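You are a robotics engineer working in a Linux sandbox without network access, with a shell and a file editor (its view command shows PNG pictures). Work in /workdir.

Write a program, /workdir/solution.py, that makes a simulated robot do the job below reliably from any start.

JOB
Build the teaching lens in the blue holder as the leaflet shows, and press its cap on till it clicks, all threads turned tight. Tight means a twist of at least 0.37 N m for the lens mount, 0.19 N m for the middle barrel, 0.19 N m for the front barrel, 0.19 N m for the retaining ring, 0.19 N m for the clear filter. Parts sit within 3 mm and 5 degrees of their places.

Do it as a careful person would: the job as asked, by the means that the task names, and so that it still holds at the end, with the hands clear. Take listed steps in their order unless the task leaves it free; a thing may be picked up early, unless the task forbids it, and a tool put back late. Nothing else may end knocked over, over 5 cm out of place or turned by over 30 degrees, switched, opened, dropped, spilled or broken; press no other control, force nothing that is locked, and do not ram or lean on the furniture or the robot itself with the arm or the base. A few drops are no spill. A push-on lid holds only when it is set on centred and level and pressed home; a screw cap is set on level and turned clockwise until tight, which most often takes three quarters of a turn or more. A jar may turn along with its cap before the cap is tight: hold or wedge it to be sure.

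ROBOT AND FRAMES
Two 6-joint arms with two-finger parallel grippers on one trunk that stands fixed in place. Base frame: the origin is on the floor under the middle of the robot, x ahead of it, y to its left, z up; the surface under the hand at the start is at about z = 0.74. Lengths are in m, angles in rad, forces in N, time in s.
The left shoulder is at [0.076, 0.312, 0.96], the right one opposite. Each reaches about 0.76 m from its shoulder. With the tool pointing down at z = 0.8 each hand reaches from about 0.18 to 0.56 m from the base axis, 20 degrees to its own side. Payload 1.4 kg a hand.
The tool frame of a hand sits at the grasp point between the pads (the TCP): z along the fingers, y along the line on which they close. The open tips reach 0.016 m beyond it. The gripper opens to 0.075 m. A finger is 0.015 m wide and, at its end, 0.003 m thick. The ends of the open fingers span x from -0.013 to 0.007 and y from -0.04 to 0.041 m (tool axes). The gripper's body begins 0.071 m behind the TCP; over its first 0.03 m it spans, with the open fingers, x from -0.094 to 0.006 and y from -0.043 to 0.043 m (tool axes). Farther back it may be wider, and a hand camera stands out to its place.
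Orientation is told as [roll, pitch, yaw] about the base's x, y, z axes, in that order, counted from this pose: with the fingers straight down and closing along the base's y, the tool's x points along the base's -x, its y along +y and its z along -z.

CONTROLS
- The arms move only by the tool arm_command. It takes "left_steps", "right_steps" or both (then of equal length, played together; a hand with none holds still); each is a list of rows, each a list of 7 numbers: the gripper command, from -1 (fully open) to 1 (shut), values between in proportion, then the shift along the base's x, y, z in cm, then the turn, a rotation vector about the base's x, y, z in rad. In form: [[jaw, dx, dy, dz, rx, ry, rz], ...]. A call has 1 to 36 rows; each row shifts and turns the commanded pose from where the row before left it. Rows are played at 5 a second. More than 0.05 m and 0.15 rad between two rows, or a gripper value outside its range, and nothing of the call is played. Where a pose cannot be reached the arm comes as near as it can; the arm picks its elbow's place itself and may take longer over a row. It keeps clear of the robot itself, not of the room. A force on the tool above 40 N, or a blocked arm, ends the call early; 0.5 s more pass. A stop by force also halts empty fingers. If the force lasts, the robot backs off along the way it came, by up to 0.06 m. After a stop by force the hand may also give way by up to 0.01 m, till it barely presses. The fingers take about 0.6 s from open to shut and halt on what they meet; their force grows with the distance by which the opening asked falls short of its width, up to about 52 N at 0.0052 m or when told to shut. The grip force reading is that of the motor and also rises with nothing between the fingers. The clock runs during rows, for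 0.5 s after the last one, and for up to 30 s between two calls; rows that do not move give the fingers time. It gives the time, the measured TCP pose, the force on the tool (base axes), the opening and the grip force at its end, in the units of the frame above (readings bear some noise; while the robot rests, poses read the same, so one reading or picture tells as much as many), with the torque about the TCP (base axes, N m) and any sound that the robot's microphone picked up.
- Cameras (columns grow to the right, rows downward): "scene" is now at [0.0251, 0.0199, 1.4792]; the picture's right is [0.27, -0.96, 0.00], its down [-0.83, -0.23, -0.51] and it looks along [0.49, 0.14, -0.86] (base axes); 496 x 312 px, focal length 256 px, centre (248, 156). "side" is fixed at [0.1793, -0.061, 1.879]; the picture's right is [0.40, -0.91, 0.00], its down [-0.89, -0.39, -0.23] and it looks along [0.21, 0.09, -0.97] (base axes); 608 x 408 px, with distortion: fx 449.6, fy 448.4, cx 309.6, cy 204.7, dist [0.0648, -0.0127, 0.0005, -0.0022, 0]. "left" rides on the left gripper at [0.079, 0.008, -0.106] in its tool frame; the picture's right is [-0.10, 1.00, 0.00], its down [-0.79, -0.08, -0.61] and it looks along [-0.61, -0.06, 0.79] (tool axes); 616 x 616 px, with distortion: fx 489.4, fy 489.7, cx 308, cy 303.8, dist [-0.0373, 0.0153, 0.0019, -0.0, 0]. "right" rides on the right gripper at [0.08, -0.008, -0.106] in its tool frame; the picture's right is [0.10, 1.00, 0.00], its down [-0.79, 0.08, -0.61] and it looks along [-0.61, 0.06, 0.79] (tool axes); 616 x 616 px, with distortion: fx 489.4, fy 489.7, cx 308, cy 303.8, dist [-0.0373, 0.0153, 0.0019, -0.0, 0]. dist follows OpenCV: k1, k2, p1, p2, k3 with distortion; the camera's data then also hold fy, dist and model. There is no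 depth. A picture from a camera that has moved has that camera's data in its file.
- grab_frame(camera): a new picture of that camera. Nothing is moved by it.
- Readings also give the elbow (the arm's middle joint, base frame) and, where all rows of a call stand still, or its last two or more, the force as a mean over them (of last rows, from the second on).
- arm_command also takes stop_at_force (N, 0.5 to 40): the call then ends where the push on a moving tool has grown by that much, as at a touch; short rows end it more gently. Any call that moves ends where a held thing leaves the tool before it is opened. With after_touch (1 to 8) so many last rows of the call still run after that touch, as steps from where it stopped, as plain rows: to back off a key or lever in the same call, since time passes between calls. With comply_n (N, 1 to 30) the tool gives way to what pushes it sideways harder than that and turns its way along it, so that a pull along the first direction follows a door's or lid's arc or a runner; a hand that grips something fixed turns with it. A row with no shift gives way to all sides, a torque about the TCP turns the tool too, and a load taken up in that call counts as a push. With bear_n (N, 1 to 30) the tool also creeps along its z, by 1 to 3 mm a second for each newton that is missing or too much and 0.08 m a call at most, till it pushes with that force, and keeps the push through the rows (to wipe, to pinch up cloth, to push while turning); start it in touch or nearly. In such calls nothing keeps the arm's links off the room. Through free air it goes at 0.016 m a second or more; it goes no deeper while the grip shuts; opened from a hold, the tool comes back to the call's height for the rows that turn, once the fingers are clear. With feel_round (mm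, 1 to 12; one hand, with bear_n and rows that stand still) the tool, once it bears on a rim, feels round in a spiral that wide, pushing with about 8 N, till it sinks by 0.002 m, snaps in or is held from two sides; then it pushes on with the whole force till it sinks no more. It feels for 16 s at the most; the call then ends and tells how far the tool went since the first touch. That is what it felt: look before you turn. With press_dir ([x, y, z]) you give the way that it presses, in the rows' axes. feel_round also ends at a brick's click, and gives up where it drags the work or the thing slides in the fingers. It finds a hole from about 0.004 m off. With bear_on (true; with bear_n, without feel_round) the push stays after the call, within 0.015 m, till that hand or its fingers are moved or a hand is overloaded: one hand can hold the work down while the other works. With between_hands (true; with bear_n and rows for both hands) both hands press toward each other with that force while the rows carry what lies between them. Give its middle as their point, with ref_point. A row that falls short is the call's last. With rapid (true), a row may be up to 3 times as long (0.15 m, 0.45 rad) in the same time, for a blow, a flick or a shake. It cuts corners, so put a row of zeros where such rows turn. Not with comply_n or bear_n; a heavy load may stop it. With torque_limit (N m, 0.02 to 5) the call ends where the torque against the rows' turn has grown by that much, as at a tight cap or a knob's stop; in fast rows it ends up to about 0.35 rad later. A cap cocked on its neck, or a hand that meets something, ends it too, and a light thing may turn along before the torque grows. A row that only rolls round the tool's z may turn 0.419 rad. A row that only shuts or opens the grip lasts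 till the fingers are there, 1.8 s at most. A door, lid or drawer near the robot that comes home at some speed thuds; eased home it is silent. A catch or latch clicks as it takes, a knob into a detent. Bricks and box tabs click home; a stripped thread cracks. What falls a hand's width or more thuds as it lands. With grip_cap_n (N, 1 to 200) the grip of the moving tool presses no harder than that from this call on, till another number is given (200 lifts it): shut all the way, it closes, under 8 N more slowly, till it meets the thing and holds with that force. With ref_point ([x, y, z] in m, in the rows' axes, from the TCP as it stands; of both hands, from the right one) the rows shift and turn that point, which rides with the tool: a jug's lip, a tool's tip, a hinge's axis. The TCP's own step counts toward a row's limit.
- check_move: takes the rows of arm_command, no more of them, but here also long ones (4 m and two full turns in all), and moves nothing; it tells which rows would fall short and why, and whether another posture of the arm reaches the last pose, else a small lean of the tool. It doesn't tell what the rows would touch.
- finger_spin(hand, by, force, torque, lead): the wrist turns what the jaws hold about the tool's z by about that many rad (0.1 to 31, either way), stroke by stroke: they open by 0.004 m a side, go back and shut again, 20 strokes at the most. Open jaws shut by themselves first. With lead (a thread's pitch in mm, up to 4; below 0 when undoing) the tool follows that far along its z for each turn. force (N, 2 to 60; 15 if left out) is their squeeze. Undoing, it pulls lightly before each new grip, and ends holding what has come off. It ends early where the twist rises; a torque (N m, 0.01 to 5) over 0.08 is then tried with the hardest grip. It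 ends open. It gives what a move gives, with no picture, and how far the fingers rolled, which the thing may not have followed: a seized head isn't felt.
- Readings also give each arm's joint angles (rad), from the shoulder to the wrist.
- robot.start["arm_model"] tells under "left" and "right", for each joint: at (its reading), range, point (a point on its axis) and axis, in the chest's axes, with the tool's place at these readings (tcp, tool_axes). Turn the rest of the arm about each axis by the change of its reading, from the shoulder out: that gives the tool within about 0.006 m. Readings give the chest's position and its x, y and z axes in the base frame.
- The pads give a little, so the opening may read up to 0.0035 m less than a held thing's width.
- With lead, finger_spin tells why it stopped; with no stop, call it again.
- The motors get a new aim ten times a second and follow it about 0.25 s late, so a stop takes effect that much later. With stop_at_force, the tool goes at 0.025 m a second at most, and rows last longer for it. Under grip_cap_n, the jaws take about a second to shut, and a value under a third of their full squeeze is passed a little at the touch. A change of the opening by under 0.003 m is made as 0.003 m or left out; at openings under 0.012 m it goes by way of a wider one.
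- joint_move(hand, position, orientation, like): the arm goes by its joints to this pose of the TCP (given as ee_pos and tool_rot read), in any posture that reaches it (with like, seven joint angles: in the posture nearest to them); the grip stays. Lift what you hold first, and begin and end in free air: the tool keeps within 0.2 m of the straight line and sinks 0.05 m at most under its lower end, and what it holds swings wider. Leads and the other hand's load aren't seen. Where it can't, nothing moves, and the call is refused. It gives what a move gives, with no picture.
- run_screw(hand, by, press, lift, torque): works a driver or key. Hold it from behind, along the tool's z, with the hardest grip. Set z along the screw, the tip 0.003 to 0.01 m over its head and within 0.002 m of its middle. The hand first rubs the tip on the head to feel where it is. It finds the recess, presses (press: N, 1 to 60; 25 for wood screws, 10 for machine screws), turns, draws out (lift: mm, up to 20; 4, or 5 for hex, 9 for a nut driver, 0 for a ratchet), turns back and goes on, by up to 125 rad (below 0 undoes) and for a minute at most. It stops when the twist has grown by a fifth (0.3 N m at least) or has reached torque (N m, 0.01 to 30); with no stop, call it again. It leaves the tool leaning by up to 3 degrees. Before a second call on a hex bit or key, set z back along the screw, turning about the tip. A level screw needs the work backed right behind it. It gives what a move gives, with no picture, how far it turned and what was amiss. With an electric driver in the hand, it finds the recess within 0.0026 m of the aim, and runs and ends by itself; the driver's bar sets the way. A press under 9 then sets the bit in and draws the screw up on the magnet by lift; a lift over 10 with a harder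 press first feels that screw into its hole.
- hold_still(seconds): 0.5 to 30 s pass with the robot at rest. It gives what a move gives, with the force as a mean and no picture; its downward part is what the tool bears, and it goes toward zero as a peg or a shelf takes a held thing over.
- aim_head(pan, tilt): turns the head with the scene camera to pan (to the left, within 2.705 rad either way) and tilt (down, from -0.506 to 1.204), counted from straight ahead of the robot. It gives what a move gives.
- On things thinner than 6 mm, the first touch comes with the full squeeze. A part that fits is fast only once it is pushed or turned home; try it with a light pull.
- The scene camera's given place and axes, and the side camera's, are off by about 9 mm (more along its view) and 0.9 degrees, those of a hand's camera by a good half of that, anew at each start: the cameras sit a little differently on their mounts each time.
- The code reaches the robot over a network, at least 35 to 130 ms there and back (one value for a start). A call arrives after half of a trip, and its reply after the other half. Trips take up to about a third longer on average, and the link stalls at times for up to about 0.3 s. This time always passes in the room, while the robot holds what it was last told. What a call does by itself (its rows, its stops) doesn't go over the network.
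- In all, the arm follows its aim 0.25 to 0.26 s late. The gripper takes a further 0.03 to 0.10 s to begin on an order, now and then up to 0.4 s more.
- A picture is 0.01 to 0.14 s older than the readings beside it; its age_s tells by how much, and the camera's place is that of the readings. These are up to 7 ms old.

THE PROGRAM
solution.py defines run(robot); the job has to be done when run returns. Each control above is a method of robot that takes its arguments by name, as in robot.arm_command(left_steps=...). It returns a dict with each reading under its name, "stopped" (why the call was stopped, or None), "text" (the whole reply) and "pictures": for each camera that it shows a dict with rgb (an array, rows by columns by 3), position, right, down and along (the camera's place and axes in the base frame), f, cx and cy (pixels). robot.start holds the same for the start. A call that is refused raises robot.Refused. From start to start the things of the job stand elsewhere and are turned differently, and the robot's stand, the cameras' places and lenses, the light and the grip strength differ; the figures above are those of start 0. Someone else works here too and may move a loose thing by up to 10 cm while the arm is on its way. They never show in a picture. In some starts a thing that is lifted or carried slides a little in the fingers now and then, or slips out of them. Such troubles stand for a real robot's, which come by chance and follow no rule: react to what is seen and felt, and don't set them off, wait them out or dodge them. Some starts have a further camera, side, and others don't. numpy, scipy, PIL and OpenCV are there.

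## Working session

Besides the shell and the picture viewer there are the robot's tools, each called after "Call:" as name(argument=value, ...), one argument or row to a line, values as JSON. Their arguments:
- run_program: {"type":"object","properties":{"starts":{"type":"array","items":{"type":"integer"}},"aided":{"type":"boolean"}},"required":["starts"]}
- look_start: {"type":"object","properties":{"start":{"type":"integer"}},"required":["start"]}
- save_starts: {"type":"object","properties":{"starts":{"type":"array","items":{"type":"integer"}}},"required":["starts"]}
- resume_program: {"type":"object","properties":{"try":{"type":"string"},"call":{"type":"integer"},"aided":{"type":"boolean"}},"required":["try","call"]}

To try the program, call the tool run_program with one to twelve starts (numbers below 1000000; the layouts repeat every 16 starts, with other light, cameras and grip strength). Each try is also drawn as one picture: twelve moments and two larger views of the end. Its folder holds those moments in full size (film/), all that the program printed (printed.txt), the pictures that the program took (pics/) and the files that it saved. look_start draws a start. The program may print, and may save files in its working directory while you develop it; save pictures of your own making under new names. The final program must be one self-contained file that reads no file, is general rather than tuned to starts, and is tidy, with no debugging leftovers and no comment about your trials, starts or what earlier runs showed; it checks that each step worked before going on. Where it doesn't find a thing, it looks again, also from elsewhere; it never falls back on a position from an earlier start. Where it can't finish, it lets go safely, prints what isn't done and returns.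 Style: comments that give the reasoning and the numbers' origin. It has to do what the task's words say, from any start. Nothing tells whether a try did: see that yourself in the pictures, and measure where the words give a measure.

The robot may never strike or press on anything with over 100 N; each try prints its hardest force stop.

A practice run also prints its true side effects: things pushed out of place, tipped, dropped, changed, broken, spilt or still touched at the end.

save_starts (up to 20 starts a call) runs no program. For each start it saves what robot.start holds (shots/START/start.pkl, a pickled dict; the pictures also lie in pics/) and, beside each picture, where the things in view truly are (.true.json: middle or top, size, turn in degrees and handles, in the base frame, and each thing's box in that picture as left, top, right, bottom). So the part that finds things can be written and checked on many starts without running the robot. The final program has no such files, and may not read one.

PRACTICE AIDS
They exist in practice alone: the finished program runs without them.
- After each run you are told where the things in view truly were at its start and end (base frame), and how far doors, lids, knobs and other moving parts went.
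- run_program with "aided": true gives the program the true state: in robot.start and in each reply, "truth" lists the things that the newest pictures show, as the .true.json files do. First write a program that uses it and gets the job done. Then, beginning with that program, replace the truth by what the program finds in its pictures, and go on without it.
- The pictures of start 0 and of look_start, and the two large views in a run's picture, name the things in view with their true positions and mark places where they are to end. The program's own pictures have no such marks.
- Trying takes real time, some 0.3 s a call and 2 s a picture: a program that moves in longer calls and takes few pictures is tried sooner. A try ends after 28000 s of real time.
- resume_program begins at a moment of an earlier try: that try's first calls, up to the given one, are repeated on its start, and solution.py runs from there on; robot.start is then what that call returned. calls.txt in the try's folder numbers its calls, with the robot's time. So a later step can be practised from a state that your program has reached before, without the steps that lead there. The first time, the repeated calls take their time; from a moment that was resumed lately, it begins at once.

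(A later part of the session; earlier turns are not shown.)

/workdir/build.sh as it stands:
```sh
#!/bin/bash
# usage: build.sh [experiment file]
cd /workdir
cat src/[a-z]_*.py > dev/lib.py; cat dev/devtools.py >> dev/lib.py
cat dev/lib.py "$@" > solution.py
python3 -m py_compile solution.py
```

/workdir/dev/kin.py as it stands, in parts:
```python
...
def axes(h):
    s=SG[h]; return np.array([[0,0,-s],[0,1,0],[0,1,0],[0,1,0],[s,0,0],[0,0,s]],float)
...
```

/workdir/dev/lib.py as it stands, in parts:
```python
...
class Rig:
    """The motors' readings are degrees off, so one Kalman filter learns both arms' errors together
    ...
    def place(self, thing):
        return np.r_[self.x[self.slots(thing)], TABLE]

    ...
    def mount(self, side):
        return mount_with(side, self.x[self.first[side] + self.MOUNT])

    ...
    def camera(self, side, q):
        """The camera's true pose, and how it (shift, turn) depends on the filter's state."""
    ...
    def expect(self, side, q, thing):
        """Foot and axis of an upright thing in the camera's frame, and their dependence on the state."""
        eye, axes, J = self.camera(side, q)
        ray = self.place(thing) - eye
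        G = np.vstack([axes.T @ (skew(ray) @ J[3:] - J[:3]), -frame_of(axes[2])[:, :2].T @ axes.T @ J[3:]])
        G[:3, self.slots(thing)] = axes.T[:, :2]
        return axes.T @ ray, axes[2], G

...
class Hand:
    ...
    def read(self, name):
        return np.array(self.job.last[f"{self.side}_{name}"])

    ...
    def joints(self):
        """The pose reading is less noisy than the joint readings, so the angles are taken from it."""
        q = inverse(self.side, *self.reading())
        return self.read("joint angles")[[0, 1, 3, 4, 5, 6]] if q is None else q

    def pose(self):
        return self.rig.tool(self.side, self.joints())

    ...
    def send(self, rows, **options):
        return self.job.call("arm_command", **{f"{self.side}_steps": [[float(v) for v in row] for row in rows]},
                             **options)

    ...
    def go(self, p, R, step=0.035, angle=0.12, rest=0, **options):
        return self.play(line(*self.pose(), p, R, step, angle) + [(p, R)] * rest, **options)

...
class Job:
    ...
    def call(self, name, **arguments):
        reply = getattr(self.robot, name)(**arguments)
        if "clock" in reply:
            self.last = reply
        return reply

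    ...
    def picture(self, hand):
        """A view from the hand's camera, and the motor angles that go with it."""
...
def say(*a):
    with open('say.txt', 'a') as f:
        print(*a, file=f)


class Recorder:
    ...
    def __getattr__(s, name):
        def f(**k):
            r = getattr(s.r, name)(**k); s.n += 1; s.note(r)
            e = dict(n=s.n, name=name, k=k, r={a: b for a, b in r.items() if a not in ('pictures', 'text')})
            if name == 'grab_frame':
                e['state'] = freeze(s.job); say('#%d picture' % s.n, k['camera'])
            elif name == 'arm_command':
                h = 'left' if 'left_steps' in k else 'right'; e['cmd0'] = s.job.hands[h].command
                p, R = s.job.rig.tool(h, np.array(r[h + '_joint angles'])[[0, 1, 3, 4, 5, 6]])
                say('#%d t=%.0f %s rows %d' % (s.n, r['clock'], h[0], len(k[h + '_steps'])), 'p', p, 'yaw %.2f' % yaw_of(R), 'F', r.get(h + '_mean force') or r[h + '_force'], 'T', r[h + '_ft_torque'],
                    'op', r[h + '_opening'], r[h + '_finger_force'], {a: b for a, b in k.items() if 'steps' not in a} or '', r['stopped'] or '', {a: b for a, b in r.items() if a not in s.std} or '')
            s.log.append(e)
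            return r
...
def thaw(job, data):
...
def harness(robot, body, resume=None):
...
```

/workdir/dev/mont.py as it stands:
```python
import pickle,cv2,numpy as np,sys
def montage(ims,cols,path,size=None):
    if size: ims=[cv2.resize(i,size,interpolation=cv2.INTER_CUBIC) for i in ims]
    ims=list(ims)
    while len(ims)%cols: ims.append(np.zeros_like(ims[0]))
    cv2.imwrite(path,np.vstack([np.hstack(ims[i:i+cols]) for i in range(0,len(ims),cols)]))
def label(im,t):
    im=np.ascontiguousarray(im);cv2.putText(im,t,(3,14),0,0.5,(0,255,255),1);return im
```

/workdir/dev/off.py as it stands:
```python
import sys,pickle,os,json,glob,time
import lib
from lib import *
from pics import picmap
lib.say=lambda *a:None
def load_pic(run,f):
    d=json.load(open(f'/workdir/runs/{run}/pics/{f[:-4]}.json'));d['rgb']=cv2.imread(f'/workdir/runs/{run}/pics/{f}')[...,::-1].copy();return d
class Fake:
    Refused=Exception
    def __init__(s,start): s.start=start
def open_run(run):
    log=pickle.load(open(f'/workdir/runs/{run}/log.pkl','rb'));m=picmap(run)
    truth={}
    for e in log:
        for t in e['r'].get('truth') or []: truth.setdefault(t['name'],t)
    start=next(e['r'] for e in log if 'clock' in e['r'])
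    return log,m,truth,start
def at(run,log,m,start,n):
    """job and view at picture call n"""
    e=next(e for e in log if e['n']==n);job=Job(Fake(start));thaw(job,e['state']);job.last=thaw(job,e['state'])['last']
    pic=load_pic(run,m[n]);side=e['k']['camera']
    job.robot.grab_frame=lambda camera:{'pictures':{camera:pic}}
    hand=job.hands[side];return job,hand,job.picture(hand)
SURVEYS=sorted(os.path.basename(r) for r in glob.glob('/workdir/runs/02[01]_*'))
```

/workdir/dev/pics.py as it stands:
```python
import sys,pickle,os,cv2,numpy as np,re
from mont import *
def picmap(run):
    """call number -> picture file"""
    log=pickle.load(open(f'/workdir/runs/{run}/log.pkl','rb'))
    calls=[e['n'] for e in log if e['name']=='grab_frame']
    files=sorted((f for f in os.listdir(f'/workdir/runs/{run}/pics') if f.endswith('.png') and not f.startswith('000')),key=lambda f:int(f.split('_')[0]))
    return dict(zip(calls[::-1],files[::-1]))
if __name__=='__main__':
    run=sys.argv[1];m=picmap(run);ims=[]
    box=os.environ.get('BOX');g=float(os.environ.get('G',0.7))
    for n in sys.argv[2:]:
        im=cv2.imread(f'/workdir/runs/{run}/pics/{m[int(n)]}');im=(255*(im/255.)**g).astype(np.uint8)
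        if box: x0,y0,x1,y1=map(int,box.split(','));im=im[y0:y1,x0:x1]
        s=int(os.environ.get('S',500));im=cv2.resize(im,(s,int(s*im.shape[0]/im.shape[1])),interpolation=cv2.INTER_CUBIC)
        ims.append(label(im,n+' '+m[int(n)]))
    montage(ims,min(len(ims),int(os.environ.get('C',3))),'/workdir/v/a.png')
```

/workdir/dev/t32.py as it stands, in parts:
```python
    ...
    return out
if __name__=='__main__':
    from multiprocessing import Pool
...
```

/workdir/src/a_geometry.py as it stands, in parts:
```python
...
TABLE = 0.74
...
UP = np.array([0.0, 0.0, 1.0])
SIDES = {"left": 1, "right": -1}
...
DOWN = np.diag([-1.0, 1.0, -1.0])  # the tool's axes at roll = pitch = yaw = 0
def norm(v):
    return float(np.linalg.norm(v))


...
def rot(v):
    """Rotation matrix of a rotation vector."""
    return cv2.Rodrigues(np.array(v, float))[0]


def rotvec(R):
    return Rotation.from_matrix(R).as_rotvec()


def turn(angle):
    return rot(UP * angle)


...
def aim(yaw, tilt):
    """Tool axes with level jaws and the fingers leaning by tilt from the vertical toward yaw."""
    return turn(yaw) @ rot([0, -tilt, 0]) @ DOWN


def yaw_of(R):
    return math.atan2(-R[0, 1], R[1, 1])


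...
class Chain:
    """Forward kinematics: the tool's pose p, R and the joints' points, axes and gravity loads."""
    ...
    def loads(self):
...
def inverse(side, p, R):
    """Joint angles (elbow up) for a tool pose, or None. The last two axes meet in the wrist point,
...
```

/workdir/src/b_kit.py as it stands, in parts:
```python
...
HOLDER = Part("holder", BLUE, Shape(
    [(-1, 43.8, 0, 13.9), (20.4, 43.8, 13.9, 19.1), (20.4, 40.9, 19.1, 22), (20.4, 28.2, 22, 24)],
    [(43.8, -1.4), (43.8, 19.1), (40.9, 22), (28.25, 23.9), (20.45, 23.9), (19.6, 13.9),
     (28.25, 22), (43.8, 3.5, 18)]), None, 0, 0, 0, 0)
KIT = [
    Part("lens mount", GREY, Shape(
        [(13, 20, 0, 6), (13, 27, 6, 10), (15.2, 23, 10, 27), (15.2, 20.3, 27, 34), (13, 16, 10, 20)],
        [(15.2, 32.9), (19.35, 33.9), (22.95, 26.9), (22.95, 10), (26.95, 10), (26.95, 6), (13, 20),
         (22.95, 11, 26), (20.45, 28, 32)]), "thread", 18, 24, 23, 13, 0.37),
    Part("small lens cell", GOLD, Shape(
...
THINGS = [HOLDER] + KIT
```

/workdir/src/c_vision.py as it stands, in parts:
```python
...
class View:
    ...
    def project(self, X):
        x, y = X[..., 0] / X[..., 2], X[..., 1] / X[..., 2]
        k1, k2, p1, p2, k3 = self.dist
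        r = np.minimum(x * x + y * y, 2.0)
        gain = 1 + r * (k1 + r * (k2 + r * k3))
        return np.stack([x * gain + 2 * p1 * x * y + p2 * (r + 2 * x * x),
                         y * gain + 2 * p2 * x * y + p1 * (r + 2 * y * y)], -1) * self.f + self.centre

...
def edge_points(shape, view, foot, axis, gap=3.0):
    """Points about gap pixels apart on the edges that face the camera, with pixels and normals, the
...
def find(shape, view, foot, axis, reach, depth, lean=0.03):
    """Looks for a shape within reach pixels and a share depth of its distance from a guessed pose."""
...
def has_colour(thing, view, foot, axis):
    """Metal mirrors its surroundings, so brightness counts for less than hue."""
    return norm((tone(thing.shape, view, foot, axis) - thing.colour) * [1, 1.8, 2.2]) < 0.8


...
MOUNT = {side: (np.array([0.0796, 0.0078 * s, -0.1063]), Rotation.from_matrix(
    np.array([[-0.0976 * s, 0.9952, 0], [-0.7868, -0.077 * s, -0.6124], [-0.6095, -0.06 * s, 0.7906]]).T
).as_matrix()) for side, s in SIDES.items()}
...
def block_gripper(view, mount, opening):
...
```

```bash
cd /workdir/dev; cat > t35.py <<'EOF'
from off import *
for run in ('020_start100','021_start105','021_start107','021_start108'):
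    lines=open(f'/workdir/runs/{run}/say.txt').read().split('\n');n=0
    for l in lines:
        if 'picture' in l: n=int(l.split()[0][1:])
        if 'MISS' in l:
            log,m,truth,start=open_run(run);job,hand,view=at(run,log,m,start,n);rig=job.rig
            foot,axis,G=rig.expect(hand.side,view.q,HOLDER);S=G@rig.C@G.T
            print(run,n,'sigma',np.sqrt(np.diag(S)).round(4)*1e3,view.project(foot).round())
            for reach,depth,lean in ((8,0.01,0.03),(30,0.04,0.03),(70,0.1,0.03),(70,0.1,0.1)):
                f=find(HOLDER.shape,view,foot,axis,reach,depth,lean);print('   ',reach,depth,lean,'%.2f'%f.score,((f.foot-foot)*1e3).round(1),np.degrees(np.cross(axis,f.axis)).round(1))
EOF
python3 t35.py
```

```text
020_start100 7 sigma [39.3 44.7 23.5 80.2 48.2] [311. 140.]
    8 0.01 0.03 0.17 [-4.7 -4.1 -2.1] [ 2.   0.  -0.1]
    30 0.04 0.03 0.16 [-19.3 -16.8  -5.1] [ 2.7 -1.1 -2.3]
    70 0.1 0.03 0.70 [-31.9 -27.4  -3. ] [ 5.8 -1.3 -2.9]
    70 0.1 0.1 0.70 [-31.9 -27.4  -3.1] [ 5.8 -1.3 -2.8]
020_start100 13 sigma [0.9 0.8 1.2 5.6 5.8] [310. 142.]
    8 0.01 0.03 0.53 [1.6 6.1 0.2] [0.1 0.2 0.5]
    30 0.04 0.03 0.65 [1.9 5.7 3. ] [-0.3  0.   0.1]
    70 0.1 0.03 0.65 [1.9 5.7 3.1] [-0.3  0.   0.1]
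    70 0.1 0.1 0.65 [1.9 5.7 3. ] [-0.2  0.   0.1]
021_start105 42 sigma [ 2.3  1.9  2.3  7.1 10.9] [322. 171.]
    8 0.01 0.03 0.19 [4.6 3.8 2. ] [-2.5  0.6  1. ]
    30 0.04 0.03 0.55 [10.1 15.9  4.9] [-1.2  0.5  0.8]
    70 0.1 0.03 0.56 [10.1 15.9  5. ] [-1.2  0.5  0.8]
    70 0.1 0.1 0.55 [10.1 15.9  4.9] [-1.1  0.5  0.8]
021_start107 7 sigma [39.9 45.1 23.6 80.4 48.1] [309. 138.]
    8 0.01 0.03 0.21 [-5.8  4.9  1.7] [-0.7 -0.3 -0.6]
    30 0.04 0.03 0.23 [-4.7 11.2 -2.4] [-2.8 -0.7 -1. ]
    70 0.1 0.03 0.38 [17.  46.4  9.6] [-9.6  1.4  3.3]
    70 0.1 0.1 0.37 [17.5 45.7 14. ] [-11.6   1.2   3.1]
021_start108 42 sigma [1.7 1.3 1.9 6.1 8.4] [324. 170.]
    8 0.01 0.03 0.22 [ 2.3  4.9 -3.4] [ 0.2 -0.7 -1.2]
    30 0.04 0.03 0.58 [5.2 8.3 3.1] [-0.8  0.3  0.5]
    70 0.1 0.03 0.58 [5.2 8.3 3.1] [-0.8  0.3  0.5]
    70 0.1 0.1 0.58 [5.2 8.3 2.9] [-0.8  0.3  0.6]
```

```bash
cd /workdir/dev; cat > t36.py <<'EOF'
from off import *
allv=[]
for run in SURVEYS:
    log,m,truth,start=open_run(run)
    for i,e in enumerate(log):
        if e['name']=='grab_frame' and e['k']['camera']!='scene':
            side=e['k']['camera'];d=json.load(open(f'/workdir/runs/{run}/pics/{m[e["n"]][:-4]}.json'));r=log[i-1]['r']
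            R=Rotation.from_euler('xyz',r[side+'_tool_rot']).as_matrix()@DOWN;c=np.array(r[side+'_ee_pos'])+R@MOUNT[side][0]
            allv.append(norm(c-d['position'])*1e3)
            if (run,e['n']) in (('021_start105',42),('021_start108',42),('020_start100',13),('021_start105',40),('021_start105',44),('021_start105',38),('021_start105',36),('021_start108',44)):
                q=np.array(r[side+'_joint angles'])[[0,1,3,4,5,6]];print(run,e['n'],((c-d['position'])*1e3).round(1),d['age_s'],q,Chain(side,q).loads().round(2),len(log[i-1]['k'][side+'_steps']))
print(np.percentile(allv,[50,90,99,100]))
EOF
python3 t36.py; grep -v "^#" ../runs/021_start105/say.txt | grep -A12 "^station left" | head -14 | cut -c1-120
```

```text
020_start100 13 [ 0.6 -0.1  0.7] 0.047 [0.853 1.185 0.492 1.107 1.862 0.443] [ 0.   11.39  4.84  0.55 -0.17  0.  ] 3
021_start105 36 [-0.4  0.9 -1.4] 0.018 [ 0.328  0.75   0.906  1.37   1.567 -0.002] [0.   9.31 4.49 0.23 0.   0.  ] 16
021_start105 38 [-0.2  0.9 -1.3] 0.026 [0.349 0.949 0.731 1.426 1.651 0.6  ] [ 0.   10.14  4.4   0.11 -0.05 -0.  ] 6
021_start105 40 [-0.3  1.3 -1. ] 0.035 [ 0.335  0.991  0.665  1.459  1.541 -0.62 ] [ 0.   10.28  4.37  0.1   0.02  0.  ] 12
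021_start105 42 [-0.5  1.6 -2. ] 0.038 [ 0.236  0.559  1.6    0.735  1.368 -0.616] [ 0.    8.29  4.54  0.41  0.12 -0.  ] 4
021_start105 44 [-0.5  1.5 -1.5] 0.026 [0.347 0.738 1.351 0.808 1.618 0.052] [ 0.    9.38  4.62  0.41 -0.03  0.  ] 7
021_start108 42 [ 0.3 -1.  -1.5] 0.056 [ 0.344  0.651  1.463  0.794  1.375 -0.581] [0.   8.86 4.58 0.39 0.12 0.  ] 3
021_start108 44 [ 0.4 -1.1 -1.6] 0.026 [0.442 0.871 1.127 0.922 1.623 0.079] [ 0.   10.08  4.67  0.37 -0.03  0.  ] 7
[1.2839 1.9209 2.2912 5.6052]
station left [0.5172 0.1413 0.74  ] 0.1 [0.4706 0.1606 0.9408]
mount [-5.8094  0.3566  6.6668 -2.7716  3.2782  3.9164] [0.3682 0.7372 0.4839 3.4154 4.2573 4.6875]
  seen holder score 0.58 share 1.00 miss [  3.2 -13.4   0.6] [4.  0.8 0.8]
station left [0.5228 0.1375 0.74  ] 0.1 [0.4891 0.1291 0.902 ]
  seen holder score 0.57 share 1.00 miss [-0.   0.7 -1. ] [0.6 0.3 0.3]
station left [0.5241 0.1368 0.74  ] 0.1 [0.5041 0.1652 0.902 ]
  seen holder score 0.56 share 1.00 miss [1.9 1.1 0.3] [ 0.1 -0.1 -0.1]
station left [0.5252 0.136  0.74  ] 0.4 [0.48   0.1867 0.8696]
  MISS holder score 0.23 share 1.00 [7.5 2.6 6.5]
station left [0.5252 0.136  0.74  ] 0.3 [0.495  0.1422 0.8436]
  seen holder score 0.56 share 1.00 miss [-0.7  1.1  0.9] [ 0.7 -0.   0. ]
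rig left [ -6.7019  -5.7432 -21.8685 -45.7365 -18.9973  41.813   -5.6692   0.6866   6.8979  -0.8995   0.9391   5.5396 -1
  -0.0184   0.3009  -0.0491  -0.0481  -0.514    0.0435] holder [0.5258 0.1357 0.74  ]
station left [0.32 0.   0.74] 0.0 [0.2969 0.0312 0.9612]
```

```bash
cd /workdir/dev; cat > t36.py <<'EOF'
from off import *
for run in SURVEYS[:10]:
    log,m,truth,start=open_run(run);out={s:[] for s in SIDES}
    for i,e in enumerate(log):
        if e['name']=='grab_frame' and e['k']['camera']!='scene':
            side=e['k']['camera'];d=json.load(open(f'/workdir/runs/{run}/pics/{m[e["n"]][:-4]}.json'));r=log[i-1]['r']
            R=Rotation.from_euler('xyz',r[side+'_tool_rot']).as_matrix()@DOWN
            A=np.column_stack([d['right'],d['down'],d['along']])
            out[side].append(np.r_[R.T@(d['position']-np.array(r[side+'_ee_pos']))-MOUNT[side][0],rotvec(R.T@A@MOUNT[side][1].T)]*1e3)
    for s in SIDES: print(run,s,np.mean(out[s],0).round(1),np.std(out[s],0).round(1))
EOF
python3 t36.py
```

```text
020_start100 left [-1.2 -0.2 -1.1  0.5 -0.4  1.5] [0.3 0.6 0.3 0.7 0.9 0.5]
020_start100 right [-0.3  0.4 -0.1  1.7 -0.6  1.1] [1.5 0.6 0.4 1.4 4.8 1.1]
020_start101 left [-0.7  0.4 -0.9 -1.1 -1.1 -0.1] [0.3 0.4 0.2 1.1 0.9 0.7]
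020_start101 right [ 0.2  0.1 -0.1 -0.1 -1.3 -0.2] [0.2 0.3 0.2 1.1 0.7 0.7]
020_start102 left [ 0.1 -0.9 -1.2  0.6  0.7 -1.1] [0.5 0.3 0.2 0.7 0.9 0.7]
020_start102 right [-0.5  0.2  0.2  0.7  1.7 -1.1] [0.2 0.3 0.2 0.8 0.7 0.3]
020_start103 left [ 0.3  0.6 -1.1  0.3 -0.2  0.3] [0.4 0.5 0.2 0.8 0.6 0.6]
020_start103 right [ 0.1 -0.2 -0.   0.8 -0.3  0.4] [0.2 0.2 0.2 0.6 0.7 0.6]
020_start96 left [ 0.1 -0.7 -1.  -1.2 -0.1  0.5] [0.5 0.4 0.2 0.9 0.8 0.7]
020_start96 right [-0.5  0.2  0.1  0.1 -0.1  0.9] [0.2 0.3 0.2 1.  0.6 0.5]
020_start97 left [-1.1  0.3 -1.2  0.4 -2.3 -0.4] [0.3 0.6 0.3 1.3 1.1 0.9]
020_start97 right [ 0.6  0.2  0.2  1.8 -1.3 -0.5] [0.2 0.2 0.2 1.2 0.9 0.9]
020_start98 left [-0.6  0.6 -0.8 -0.6 -0.4 -0.6] [0.3 0.4 0.3 0.7 1.4 1.1]
020_start98 right [ 0.4  0.  -0.   0.2 -0.8  0.1] [0.2 0.2 0.2 0.6 0.7 0.9]
020_start99 left [-0.2  0.9 -1.4  1.9  0.2 -1.3] [0.5 0.2 0.2 0.9 1.6 0.9]
020_start99 right [ 0.2 -0.2 -0.1  2.1  1.7 -0.7] [0.2 0.3 0.3 0.9 1.4 0.8]
021_start104 left [-1.3  0.3 -1.3  0.3 -0.1 -0.5] [0.4 0.5 0.4 0.7 0.8 1.1]
021_start104 right [ 0.4  0.5 -0.   0.5  0.4 -1.2] [0.3 0.3 0.2 0.9 1.3 1. ]
021_start105 left [-0.7 -0.9 -1.3 -0.7  1.1  0.2] [0.6 0.4 0.2 0.7 0.7 0.9]
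021_start105 right [-0.3  0.3  0.1 -0.4  1.   0.5] [0.4 0.2 0.4 0.8 1.7 0.6]
```

```bash
cd /workdir/dev; cat > t36.py <<'EOF'
from off import *
for run in ['018_start14','017_start14']+SURVEYS[:4]+SURVEYS[9:10]:
    log,m,truth,start=open_run(run);out={s:[] for s in SIDES}
    for i,e in enumerate(log):
        if e['name']=='grab_frame' and e['k']['camera']!='scene' and 'clock' in log[i-1]['r'] and e['n'] in m:
            side=e['k']['camera'];d=json.load(open(f'/workdir/runs/{run}/pics/{m[e["n"]][:-4]}.json'));r=log[i-1]['r']
            R=Rotation.from_euler('xyz',r[side+'_tool_rot']).as_matrix()@DOWN
            A=np.column_stack([d['right'],d['down'],d['along']]);u,_,v=np.linalg.svd(A);R2=u@v@MOUNT[side][1].T
            dp=d['position']-R2@MOUNT[side][0]-np.array(r[side+'_ee_pos'])
            q=np.array(r[side+'_joint angles'])[[0,1,3,4,5,6]];ch=Chain(side,q)
            out[side].append(np.r_[R.T@dp,dp,rotvec(R2@R.T),ch.p-r[side+'_ee_pos'],yaw_of(R)/1e3,r[side+'_opening']]*1e3)
    for s in SIDES:
        o=np.array(out[s])
        if len(o): print(run,s,len(o),'tool',np.median(o[:,:3],0).round(1),o[:,:3].std(0).round(1),'base',np.median(o[:,3:6],0).round(1),o[:,3:6].std(0).round(1),'rot',np.median(o[:,6:9],0).round(1),'fk',np.median(o[:,9:12],0).round(1),'yaw sd %.1f'%o[:,12].std())
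    if run[:3]=='018':
        o=np.array(out['left']);print(o[::6][:,[0,1,2,3,4,5,12,13]].round(1))
EOF
python3 t36.py
```

```text
018_start14 left 59 tool [-0.6  0.7 -0.5] [0.3 0.3 0.3] base [0.8 0.2 0.8] [0.2 0.2 0.2] rot [0.6 2.3 0.9] fk [0.1 0.  0.2] yaw sd 0.7
018_start14 right 4 tool [ 0.4  0.4 -0. ] [0.  0.1 0.1] base [-0.5  0.2 -0.1] [0.  0.1 0.1] rot [0.1 2.3 0.7] fk [ 0.  -0.1 -0.1] yaw sd 0.2
[[-0.8  1.1 -0.4  1.2  0.3  0.7 -0.9 71.4]
 [-0.4  0.8 -0.9  0.8 -0.   1.  -1.6 56.3]
 [-0.2  0.8 -0.9  0.8  0.1  0.9 -1.6 57.5]
 [-1.   0.5 -0.4  0.8  0.4  0.8 -0.2 54.4]
 [-0.9  0.5 -0.4  0.8  0.2  0.7 -0.4 54.6]
 [-0.9  0.3 -0.3  0.7  0.4  0.6  0.2 56.9]
 [-0.5  0.7 -0.9  0.7 -0.1  1.  -1.6 56.9]
 [-1.   0.3 -0.3  0.8  0.1  0.7 -0.3 56.9]
 [-0.6  0.3 -0.3  0.4  0.4  0.5  0.2 54.4]
 [-0.3  0.8 -0.8  0.8 -0.   0.8 -1.6 54.6]]
017_start14 left 8 tool [-0.9  0.6 -0.5] [0.2 0.2 0.2] base [0.8 0.3 0.8] [0.2 0.2 0.2] rot [0.7 2.3 0.9] fk [-0.   0.1 -0.1] yaw sd 0.1
020_start100 left 17 tool [-1.2 -0.2 -1.3] [0.3 0.6 0.4] base [ 1.1 -0.5  1.4] [0.2 0.3 0.3] rot [-0.3 -0.6 -1.6] fk [ 0.  -0.  -0.1] yaw sd 0.5
020_start100 right 14 tool [0.1 0.1 0. ] [1.9 0.7 0.8] base [-0.2  0.2  0.1] [1.1 1.  1.6] rot [-1.  -0.5 -1.8] fk [0.  0.2 0.2] yaw sd 0.5
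020_start101 left 17 tool [-0.9  0.5 -0.9] [0.3 0.4 0.2] base [0.8 0.6 1. ] [0.2 0.2 0.1] rot [ 1.2 -1.5  0.3] fk [ 0.  -0.1  0.1] yaw sd 0.5
020_start101 right 14 tool [ 0.1  0.1 -0.1] [0.2 0.2 0.2] base [-0.2  0.   0.1] [0.2 0.1 0.2] rot [ 0.8 -1.2  0.2] fk [-0.1 -0.  -0.1] yaw sd 0.5
020_start102 left 17 tool [ 0.2 -0.9 -1.2] [0.6 0.3 0.2] base [-0.5 -0.9  1.2] [0.2 0.2 0.2] rot [-1.   0.9  0.8] fk [ 0.1 -0.2  0. ] yaw sd 0.5
020_start102 right 10 tool [-0.3  0.2  0.3] [0.2 0.3 0.2] base [ 0.3  0.4 -0.2] [0.1 0.2 0.1] rot [-1.2  1.3  0.8] fk [ 0.1  0.2 -0.1] yaw sd 0.4
020_start103 left 17 tool [ 0.2  0.4 -1.1] [0.4 0.4 0.2] base [-0.4  0.7  1.1] [0.2 0.2 0.2] rot [-0.6 -0.2 -0.2] fk [-0.1 -0.2  0. ] yaw sd 0.5
020_start103 right 14 tool [-0.  -0.4 -0.1] [0.2 0.3 0.2] base [ 0.1 -0.4  0.1] [0.2 0.2 0.2] rot [-0.6 -0.4 -0.7] fk [0.  0.1 0.1] yaw sd 0.5
021_start105 left 17 tool [-0.6 -0.8 -1.2] [0.6 0.4 0.2] base [ 0.3 -1.   1.3] [0.2 0.3 0.2] rot [ 0.8  0.8 -0. ] fk [ 0.  -0.  -0.1] yaw sd 0.5
021_start105 right 14 tool [-0.3  0.3  0.1] [0.5 0.2 0.5] base [0.1 0.5 0. ] [0.2 0.3 0.6] rot [ 0.7  0.7 -0.2] fk [ 0.1  0.1 -0.2] yaw sd 0.5
```

```bash
cd /workdir/dev; cat > t37.py <<'EOF'
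from off import *
for run in ('021_start105','021_start108'):
    log,m,truth,start=open_run(run)
    for n in (36,38,40,42,44):
        job,hand,view=at(run,log,m,start,n);rig=job.rig
        job2,_,_=at(run,log,m,start,46);rig=job2.rig
        foot,axis,G=rig.expect('left',view.q,HOLDER);f=find(HOLDER.shape,view,foot,axis,40,0.05);eye,axes,_=rig.camera('left',view.q)
        e=next(e for e in log if e['n']==n-1);r=e['r']
        print(run,n,'%.2f'%f.score,'miss world',(axes@(f.foot-foot)*1e3).round(1),np.degrees(axes@np.cross(axis,f.axis)).round(1),'F',r['left_force'],r['left_ft_torque'],view.q.round(2),'eye',eye, r['stopped'])
EOF
python3 t37.py; BOX=0,0,616,616 S=400 C=4 G=1 python3 pics.py 021_start105 38 40 42 44
```

```text
021_start105 36 0.58 miss world [-0.1 -0.1 -0. ] [ 0.  -0.2  0. ] F [-1.7, 0.5, -1.5] [-0.01, 0.0, -0.01] [ 0.33  0.76  0.89  1.38  1.57 -0.  ] eye [0.3893 0.1898 1.0343] None
021_start105 38 0.57 miss world [-0.4  0.1 -0.1] [-0.  -0.2  0. ] F [-0.2, 0.5, -0.2] [-0.04, 0.01, 0.01] [0.35 0.96 0.71 1.44 1.65 0.6 ] eye [0.4056 0.1107 0.9945] None
021_start105 40 0.56 miss world [0.5 0.4 0.1] [-0.   0.1  0. ] F [-1.9, 0.1, -0.2] [0.04, 0.0, 0.0] [ 0.34  1.    0.64  1.47  1.54 -0.62] eye [0.4579 0.2332 0.9926] None
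021_start105 42 0.56 miss world [14.  -3.5 11.4] [-0.5 -1.9 -0. ] F [-1.4, 2.2, -1.2] [-0.02, -0.04, -0.01] [ 0.24  0.56  1.59  0.74  1.37 -0.61] eye [0.4086 0.2729 0.925 ] None
021_start105 44 0.56 miss world [-0.4 -0.2  0.3] [0.2 0.4 0. ] F [-3.8, 1.4, -0.2] [-0.01, -0.01, -0.03] [0.35 0.74 1.34 0.82 1.62 0.05] eye [0.3991 0.1753 0.9186] None
021_start108 36 0.61 miss world [-0.5  0.   0.5] [ 0.4 -0.2 -0. ] F [-2.3, 1.3, -0.8] [-0.01, -0.03, -0.02] [ 0.41  0.66  1.08  1.19  1.56 -0.  ] eye [0.3833 0.1663 1.0217] None
021_start108 38 0.63 miss world [-0.3 -0.3 -0. ] [-0.1  0.2  0. ] F [-0.4, 1.6, 0.5] [-0.01, 0.05, 0.01] [0.48 0.93 0.78 1.34 1.72 0.63] eye [0.3867 0.066  0.9823] None
021_start108 40 0.63 miss world [0.1 0.8 0.7] [ 0.1 -0.1  0. ] F [0.3, -0.1, 0.7] [0.01, 0.0, 0.01] [ 0.39  0.92  0.81  1.33  1.47 -0.65] eye [0.4648 0.2134 0.9808] None
021_start108 42 0.58 miss world [ 6.7 -2.5  6.1] [-0.4 -1.   0. ] F [-1.8, 0.3, -1.4] [-0.01, -0.05, -0.01] [ 0.34  0.64  1.47  0.8   1.37 -0.58] eye [0.4274 0.2332 0.9235] None
021_start108 44 0.60 miss world [ 0.2 -0.1 -0.3] [0.1 0.  0. ] F [-0.7, 0.5, 0.1] [-0.02, -0.01, -0.02] [0.44 0.86 1.13 0.92 1.62 0.07] eye [0.4105 0.1363 0.9179] None
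```

View /workdir/v/a.png

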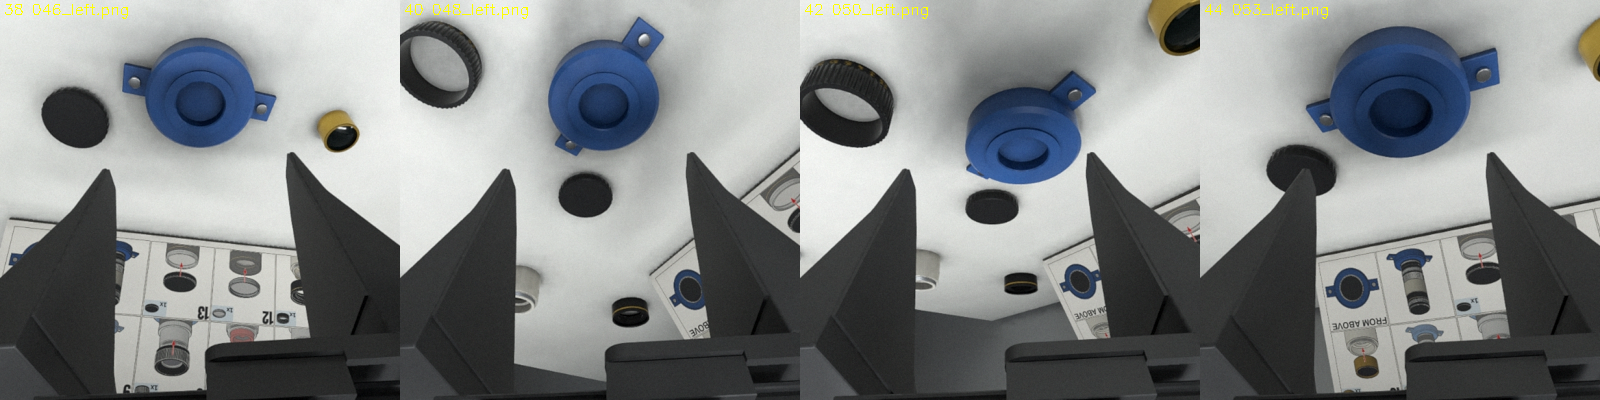

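```bash
cd /workdir/dev; cat > t38.py <<'EOF'
from off import *
def traj(e,side):
    p,R=e['cmd0'];out=[inverse(side,p,R)]
    for row in e['k'][side+'_steps']:
        p=p+np.array(row[1:4])/100;R=rot(row[4:])@R;out.append(inverse(side,p,R))
    return [q for q in out if q is not None]
def work(run):
    log,m,truth,start=open_run(run);out=[];T={s:[] for s in SIDES}
    jobE,_,_=at(run,log,m,start,log[-1]['n']);rig=jobE.rig
    for i,e in enumerate(log):
        if e['name']=='arm_command':
            side='left' if 'left_steps' in e['k'] else 'right';T[side]+=traj(e,side)
        if e['name']!='grab_frame' or e['k']['camera']=='scene': continue
        n=e['n'];job,hand,view=at(run,log,m,start,n);side=hand.side;q=hand.joints()
        rig.x[rig.first[side]+rig.SLACK]=0
        eye,axes,_=rig.camera(side,q);block_gripper(view,rig.mount(side),0.075)
        P={p:np.r_[truth[p.name]['centre'][:2],TABLE] for p in KIT if p.name in truth};P[HOLDER]=rig.place(HOLDER);fits=[]
        for p in P:
            foot=axes.T@(P[p]-eye)
            if foot[2]<0.05 or norm(foot)>0.42 or edge_points(p.shape,view,foot,axes[2])[4]<0.9: continue
            f=find(p.shape,view,foot,axes[2],50,0.06)
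            if f is not None and f.score>0.52 and f.share>0.9 and (p is HOLDER or has_colour(p,view,f.foot,f.axis)): fits.append((THINGS.index(p),P[p],f.foot,f.axis,f.information,f.score))
        out.append(dict(n=n,side=side,q=q,qp=view.q,traj=np.array(T[side]),fits=fits))
    return run,out,rig.x.copy()
if __name__=='__main__':
    from multiprocessing import Pool
    cv2.setNumThreads(1)
    pickle.dump(Pool(2).map(work,SURVEYS),open('t38.pkl','wb'))
    print(open_run(SURVEYS[0])[2]['lens mount'])
EOF
export OMP_NUM_THREADS=1 OPENBLAS_NUM_THREADS=1; time python3 t38.py
cat > t39.py <<'EOF'
from off import *
from scipy.optimize import least_squares
data=pickle.load(open('t38.pkl','rb'))
def play(traj,w=0.01):
    y=traj[0].copy()
    for q in traj: y=np.clip(y,q-w,q+w)
    return (traj[-1]-y)/w
def solve(views,x0,side,usedir):
    rig=Rig();f=rig.first[side];sp=np.sqrt(np.diag(rig.C))[f:f+22];mean=rig.x[f:f+22].copy();mean[6:12]=x0[f+6:f+12];sp[6:9]=0.001
    D=[play(v['traj']) for v in views]
    def res(z,split=False):
        rig.x[f:f+22]=z[:22];out=[]
        for v,d in zip(views,D):
            eye,axes,_=rig.camera(side,v['q']+z[22:28]*d*usedir);o=[]
            for i,P,foot,axis,info,sc in v['fits']:
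                P=P+(np.r_[z[28:30],0] if i==0 else 0);w=eye+axes@foot-P;ray=axes@foot/norm(foot)
                o.append(np.r_[(w-0.6*ray*(w@ray))/0.001,(axes@axis)[:2]/0.015])
            out.append(np.array(o).reshape(-1,5))
        if split: return out
        return np.r_[np.vstack(out).ravel(),(z[:22]-mean)/sp,z[22:28]/0.015,z[28:]/0.02]
    s=least_squares(res,np.r_[x0[f:f+22],np.zeros(8)],loss='soft_l1',x_scale=0.01,max_nfev=15)
    return s,res(s.x,True),D
def work(a):
    run,out,x0=a;txt=[]
    for side in ('left',):
        views=[v for v in out if v['side']==side and v['fits']]
        for u in (0,1):
            s,r,D=solve(views,x0,side,u);e=np.array([np.linalg.norm(o[:,:3].mean(0)) for o in r])
            txt.append('%s %s u%d cost %.0f'%(run,side,u,s.cost)+' views '+' '.join('%.1f'%k for k in e)+(' play '+str((s.x[22:28]*1e3).round(1)) if u else ''))
    return '\n'.join(txt)
if __name__=='__main__':
    from multiprocessing import Pool
    print('\n'.join(Pool(2).map(work,data)))
EOF
time python3 t39.py
```

```text
{'name': 'lens mount', 'centre': [0.429, 0.45, 0.757], 'size': [0.054, 0.054, 0.034], 'yaw': -155.0, 'tilt': 0, 'foot_top_z': [0.74, 0.774]}
020_start100 left u0 cost 17 views 0.6 1.0 0.7 0.9 0.8 1.1 1.0 0.6 0.4 0.9 0.4 1.8 0.2
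020_start100 left u1 cost 13 views 0.4 1.0 0.4 0.2 0.9 0.7 0.5 0.3 0.2 0.1 0.2 1.8 0.6 play [-1.3 -0.8 -0.3 -1.1 -0.7 -4.5]
020_start101 left u0 cost 31 views 0.3 0.5 0.8 0.6 0.7 0.3 0.6 1.0 0.9 0.6 1.0 0.7 0.6 7.2 1.8
020_start101 left u1 cost 26 views 0.3 0.2 0.4 0.4 0.2 0.3 0.5 0.8 0.9 0.2 0.9 0.6 0.9 6.9 0.9 play [-1.5 -0.4 -0.2 -0.8 -1.3 -0.6]
020_start102 left u0 cost 35 views 0.6 0.5 0.9 0.7 0.8 1.2 1.9 0.8 0.9 1.1 1.2 0.8 2.3 1.0 3.3 0.8
020_start102 left u1 cost 30 views 0.8 0.5 0.2 0.3 1.0 1.2 1.3 1.2 0.6 1.1 1.0 0.3 1.8 0.8 3.0 0.3 play [-1.6 -0.1  0.2 -0.1 -2.3 -1. ]
020_start103 left u0 cost 37 views 0.9 0.4 0.5 0.6 0.7 0.6 1.2 1.7 0.8 0.8 3.0 1.5 1.0 1.2 1.0 1.1
020_start103 left u1 cost 32 views 0.8 0.3 0.3 0.3 0.4 0.5 0.4 0.8 1.4 0.6 2.8 1.2 0.8 1.3 0.2 0.4 play [-1.7 -1.  -0.5 -0.6 -0.8 -2. ]
020_start96 left u0 cost 19 views 0.4 0.7 0.4 0.7 0.6 0.7 0.7 1.0 0.4 0.9 0.9 0.5 1.0 0.5 0.5
020_start96 left u1 cost 17 views 0.6 0.5 0.2 0.4 0.5 0.5 0.5 0.9 0.6 1.0 1.5 0.1 0.5 0.3 0.2 play [-0.5  0.8  1.4  0.2 -1.2 -0. ]
020_start97 left u0 cost 24 views 0.7 1.2 0.5 0.3 0.5 0.4 1.0 1.7 0.6 0.6 1.0 1.2 1.8 1.0
020_start97 left u1 cost 18 views 0.6 1.0 0.1 0.3 0.5 0.3 1.1 0.9 0.3 0.4 0.9 0.7 1.1 0.6 play [-1.8  1.1  0.7  0.  -1.8  1. ]
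020_start98 left u0 cost 21 views 1.1 0.6 0.4 0.5 0.1 0.5 0.9 1.5 1.9 0.5 1.6 0.8 0.4 0.3 0.6 1.2
020_start98 left u1 cost 20 views 1.0 0.5 0.3 0.5 0.4 0.6 0.8 1.3 1.7 0.4 1.7 0.8 0.2 0.5 0.6 0.9 play [-0.3  1.7  1.5  0.1 -0.3  0.4]
020_start99 left u0 cost 29 views 0.1 0.3 0.5 2.6 0.4 0.9 1.0 6.2 0.2 0.4 0.6 1.2
020_start99 left u1 cost 27 views 0.2 0.3 0.3 2.8 0.3 0.6 0.6 6.2 0.2 0.3 0.6 0.7 play [-1.5 -0.3 -0.3 -0.5 -1.5 -2.2]
021_start104 left u0 cost 19 views 2.1 0.1 0.5 0.5 0.5 0.7 0.2 0.8 0.8 1.1 0.5 1.0 2.0
021_start104 left u1 cost 16 views 2.2 0.2 0.2 0.3 0.3 0.8 0.4 0.6 0.5 1.4 0.3 0.4 0.9 play [-1.3 -1.  -0.   0.2 -1.1  1.9]
021_start105 left u0 cost 69 views 0.8 1.3 1.2 14.4 2.8 0.5 1.9 1.5 0.1 0.5 0.8 0.7 1.4 1.2 0.7 0.7
021_start105 left u1 cost 60 views 1.2 1.1 0.9 12.0 2.5 0.7 1.9 1.1 1.2 0.8 0.7 0.3 0.8 0.6 0.2 0.7 play [-1.2 -4.9 -1.8 -1.6 -2.6  0.7]
021_start106 left u0 cost 23 views 0.8 0.4 0.2 0.5 0.7 0.9 1.2 0.8 0.5 0.7 1.5 0.9 4.6 0.5 1.3
021_start106 left u1 cost 20 views 0.4 0.5 0.3 0.4 0.3 0.7 0.5 0.8 0.9 0.5 1.6 0.7 4.5 0.2 0.5 play [-1.6 -0.3 -0.5 -0.3 -0.7 -1. ]
021_start107 left u0 cost 24 views 0.6 0.3 0.3 0.4 0.4 0.2 0.6 0.5 0.4 1.0 0.6 1.0 0.5 1.4
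021_start107 left u1 cost 22 views 0.3 0.2 0.4 0.6 0.5 0.4 0.6 0.4 0.3 0.9 0.5 0.7 0.5 1.1 play [-0.5 -1.1 -0.8  0.1 -1.2 -1.2]
021_start108 left u0 cost 50 views 1.3 0.7 0.6 6.9 1.2 0.5 0.4 0.4 1.0 0.9 1.2 1.7 0.7 0.5 0.8
021_start108 left u1 cost 41 views 0.7 0.8 0.8 3.9 0.5 0.6 0.7 0.8 2.2 0.7 1.3 1.5 0.6 0.5 0.6 play [-0.8 -2.   0.8 -2.2 -1.1  2.8]
021_start109 left u0 cost 22 views 0.8 0.5 0.3 0.7 0.4 2.2 1.0 0.9 0.6 0.6 0.9 1.4 0.4 1.0 0.9
021_start109 left u1 cost 20 views 0.8 0.6 0.4 0.5 0.4 2.1 0.5 1.2 0.5 0.4 0.8 0.9 0.4 0.6 0.6 play [-1.2 -0.7 -0.6 -0.1 -1.1  0.3]
021_start110 left u0 cost 38 views 0.6 0.8 0.7 1.1 1.7 0.4 1.0 0.9 2.1 0.8 1.4 0.8 0.6
021_start110 left u1 cost 35 views 0.7 0.6 0.7 1.1 1.1 0.2 0.5 0.9 2.0 0.7 1.3 1.0 1.0 play [-1.4 -0.3 -0.8 -1.  -1.3  0.4]
021_start111 left u0 cost 14 views 0.9 0.4 0.9 0.5 0.7 0.9 0.9 1.2 1.2 0.4 0.5 1.0 1.2 1.2
021_start111 left u1 cost 9 views 0.2 0.4 0.7 0.7 0.5 0.3 0.3 0.7 0.7 0.5 0.4 0.6 0.9 0.3 play [-1.5 -0.4  0.1  0.3 -0.3 -1.6]
real	0m50.887s
user	1m23.788s
sys	0m0.785s

real	0m36.200s
user	1m6.932s
sys	0m0.122s
```

```bash
cd /workdir; cat > dev/x8.py <<'EOF'


def body(job):
    import sys
    log = pickle.load(open('/workdir/runs/021_start105/log.pkl', 'rb'))
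    e = next(e for e in log if e['n'] == 42); thaw(job, e['state']); job.loose = []
    hand = job.hands['left']; rig = job.rig
    def probe(tag):
        view = job.picture(hand); foot, axis, G = rig.expect('left', view.q, HOLDER); f = find(HOLDER.shape, view, foot, axis, 40, 0.05); eye, axes, _ = rig.camera('left', view.q)
        say('PROBE', tag, '%.2f' % f.score, (axes @ (f.foot - foot) * 1e3).round(1), np.degrees(axes @ np.cross(axis, f.axis)).round(1), view.q.round(3))
    probe('now')
    for k in range(2):
        job.call('hold_still', seconds=1.0); probe('hold')
    p, R = hand.pose()
    hand.go(p + UP * 0.01, R, rest=1); probe('up')
    hand.go(p, R, rest=1); probe('back')
    hand.go(p + [0, 0.02, 0], R, rest=1); probe('y+')
    hand.go(p, turn(0.3) @ R, rest=1); probe('yaw+')
    hand.go(p, turn(-0.3) @ R, rest=1); probe('yaw-')
    hand.go(p, aim(yaw_of(R), 0.2), rest=1); probe('tilt0.2')
    hand.go(p, aim(yaw_of(R), 0.6), rest=1); probe('tilt0.6')
    hand.go(p, R, rest=1); probe('back')


def run(robot):
    harness(robot, body)
EOF
./build.sh dev/x8.py; sed -n 38,44p runs/021_start105/calls.txt | cut -c1-300
```

```text
38 49.5 s grab_frame
39 52.6 s arm_command
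40 52.7 s grab_frame
41 54.2 s arm_command
42 54.3 s grab_frame
43 56.5 s arm_command
44 56.6 s grab_frame
```

Call:
resume_program(
  try="021_start105",
  call=41,
  aided=true,
)

```text
start 105: the program ran to its end; ended at 71 s after 21 calls; force stops 0; side effects: none; picture: runs/022_start105/film.png
truly, at the start (base frame, m): small lens cell middle [0.523, 0.266, 0.752], turned -169.0 degrees; aperture ring middle [0.371, 0.28, 0.749], turned -152.0 degrees; iris unit middle [0.41, 0.57, 0.749], turned 45.0 degrees; flat lens cell middle [0.49, -0.336, 0.747], turned 4.0 degrees; focus ring middle [0.401, 0.098, 0.752], turned -161.0 degrees; large lens cell middle [0.36, 0.391, 0.75], turned 98.0 degrees; lens mount middle [0.474, 0.413, 0.757], turned 68.0 degrees; middle barrel middle [0.398, -0.251, 0.76], turned -126.0 degrees; front barrel middle [0.571, -0.148, 0.762], turned 89.0 degrees; retaining ring middle [0.754, -0.134, 0.751], turned -25.0 degrees; clear filter middle [0.632, 0.478, 0.745], turned 125.0 degrees; front cap middle [0.565, 0.038, 0.746], turned 22.0 degrees
truly, at the end (base frame, m): small lens cell middle [0.523, 0.266, 0.752], turned -169.0 degrees; aperture ring middle [0.371, 0.28, 0.749], turned -152.0 degrees; iris unit middle [0.41, 0.57, 0.749], turned 45.0 degrees; flat lens cell middle [0.49, -0.336, 0.747], turned 4.0 degrees; focus ring middle [0.401, 0.098, 0.752], turned -161.0 degrees; large lens cell middle [0.36, 0.391, 0.75], turned 98.0 degrees; lens mount middle [0.474, 0.413, 0.757], turned 68.0 degrees; middle barrel middle [0.398, -0.251, 0.76], turned -126.0 degrees; front barrel middle [0.571, -0.148, 0.762], turned 89.0 degrees; retaining ring middle [0.754, -0.134, 0.751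], turned -25.0 degrees; clear filter middle [0.632, 0.478, 0.745], turned 125.0 degrees; front cap middle [0.565, 0.038, 0.746], turned 22.0 degrees; leaflet middle [0.807, 0.167, 0.873], turned -87.0 degrees
```

```bash
cd /workdir; grep -v "^#" runs/$(ls runs | tail -1)/say.txt | cut -c1-200
```

```text
PROBE now 0.56 [15.3 -3.9 11.2] [-0.4 -1.4 -0. ] [ 0.239  0.56   1.592  0.741  1.37  -0.614]
PROBE hold 0.57 [ 2.5 -0.8  1.2] [-0.1  0.3 -0. ] [ 0.239  0.552  1.585  0.74   1.37  -0.614]
PROBE hold 0.58 [ 2.6 -1.1  1.1] [-0.2  0.2  0. ] [ 0.239  0.551  1.585  0.74   1.37  -0.614]
PROBE up 0.57 [ 1.9 -0.4  1.3] [-0.1  0.3  0. ] [ 0.239  0.546  1.56   0.771  1.37  -0.614]
PROBE back 0.56 [ 1.9 -0.6  1.1] [-0.   0.3  0. ] [ 0.24   0.546  1.579  0.744  1.371 -0.615]
PROBE y+ 0.54 [ 2.2 -0.5  0.6] [ 0.1  0.1 -0. ] [ 0.194  0.543  1.607  0.741  1.362 -0.657]
PROBE yaw+ 0.58 [ 2.  -1.   0.6] [ 0.1  0.3 -0. ] [ 0.251  0.537  1.62   0.675  1.472 -0.321]
PROBE yaw- 0.56 [ 2.2 -0.8  1.2] [0.1 0.  0. ] [ 0.231  0.582  1.525  0.844  1.287 -0.918]
PROBE tilt0.2 0.60 [ 0.4 -1.8  0.5] [-0.   0.4 -0. ] [ 0.279  0.686  1.341  0.997  1.48  -0.602]
PROBE tilt0.6 0.55 [3.7 0.2 1.6] [ 0.4 -0.  -0. ] [ 0.193  0.425  1.843  0.432  1.246 -0.612]
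PROBE back 0.56 [ 1.7 -1.8  1. ] [-0.   0.3 -0. ] [ 0.238  0.543  1.594  0.735  1.366 -0.617]
```

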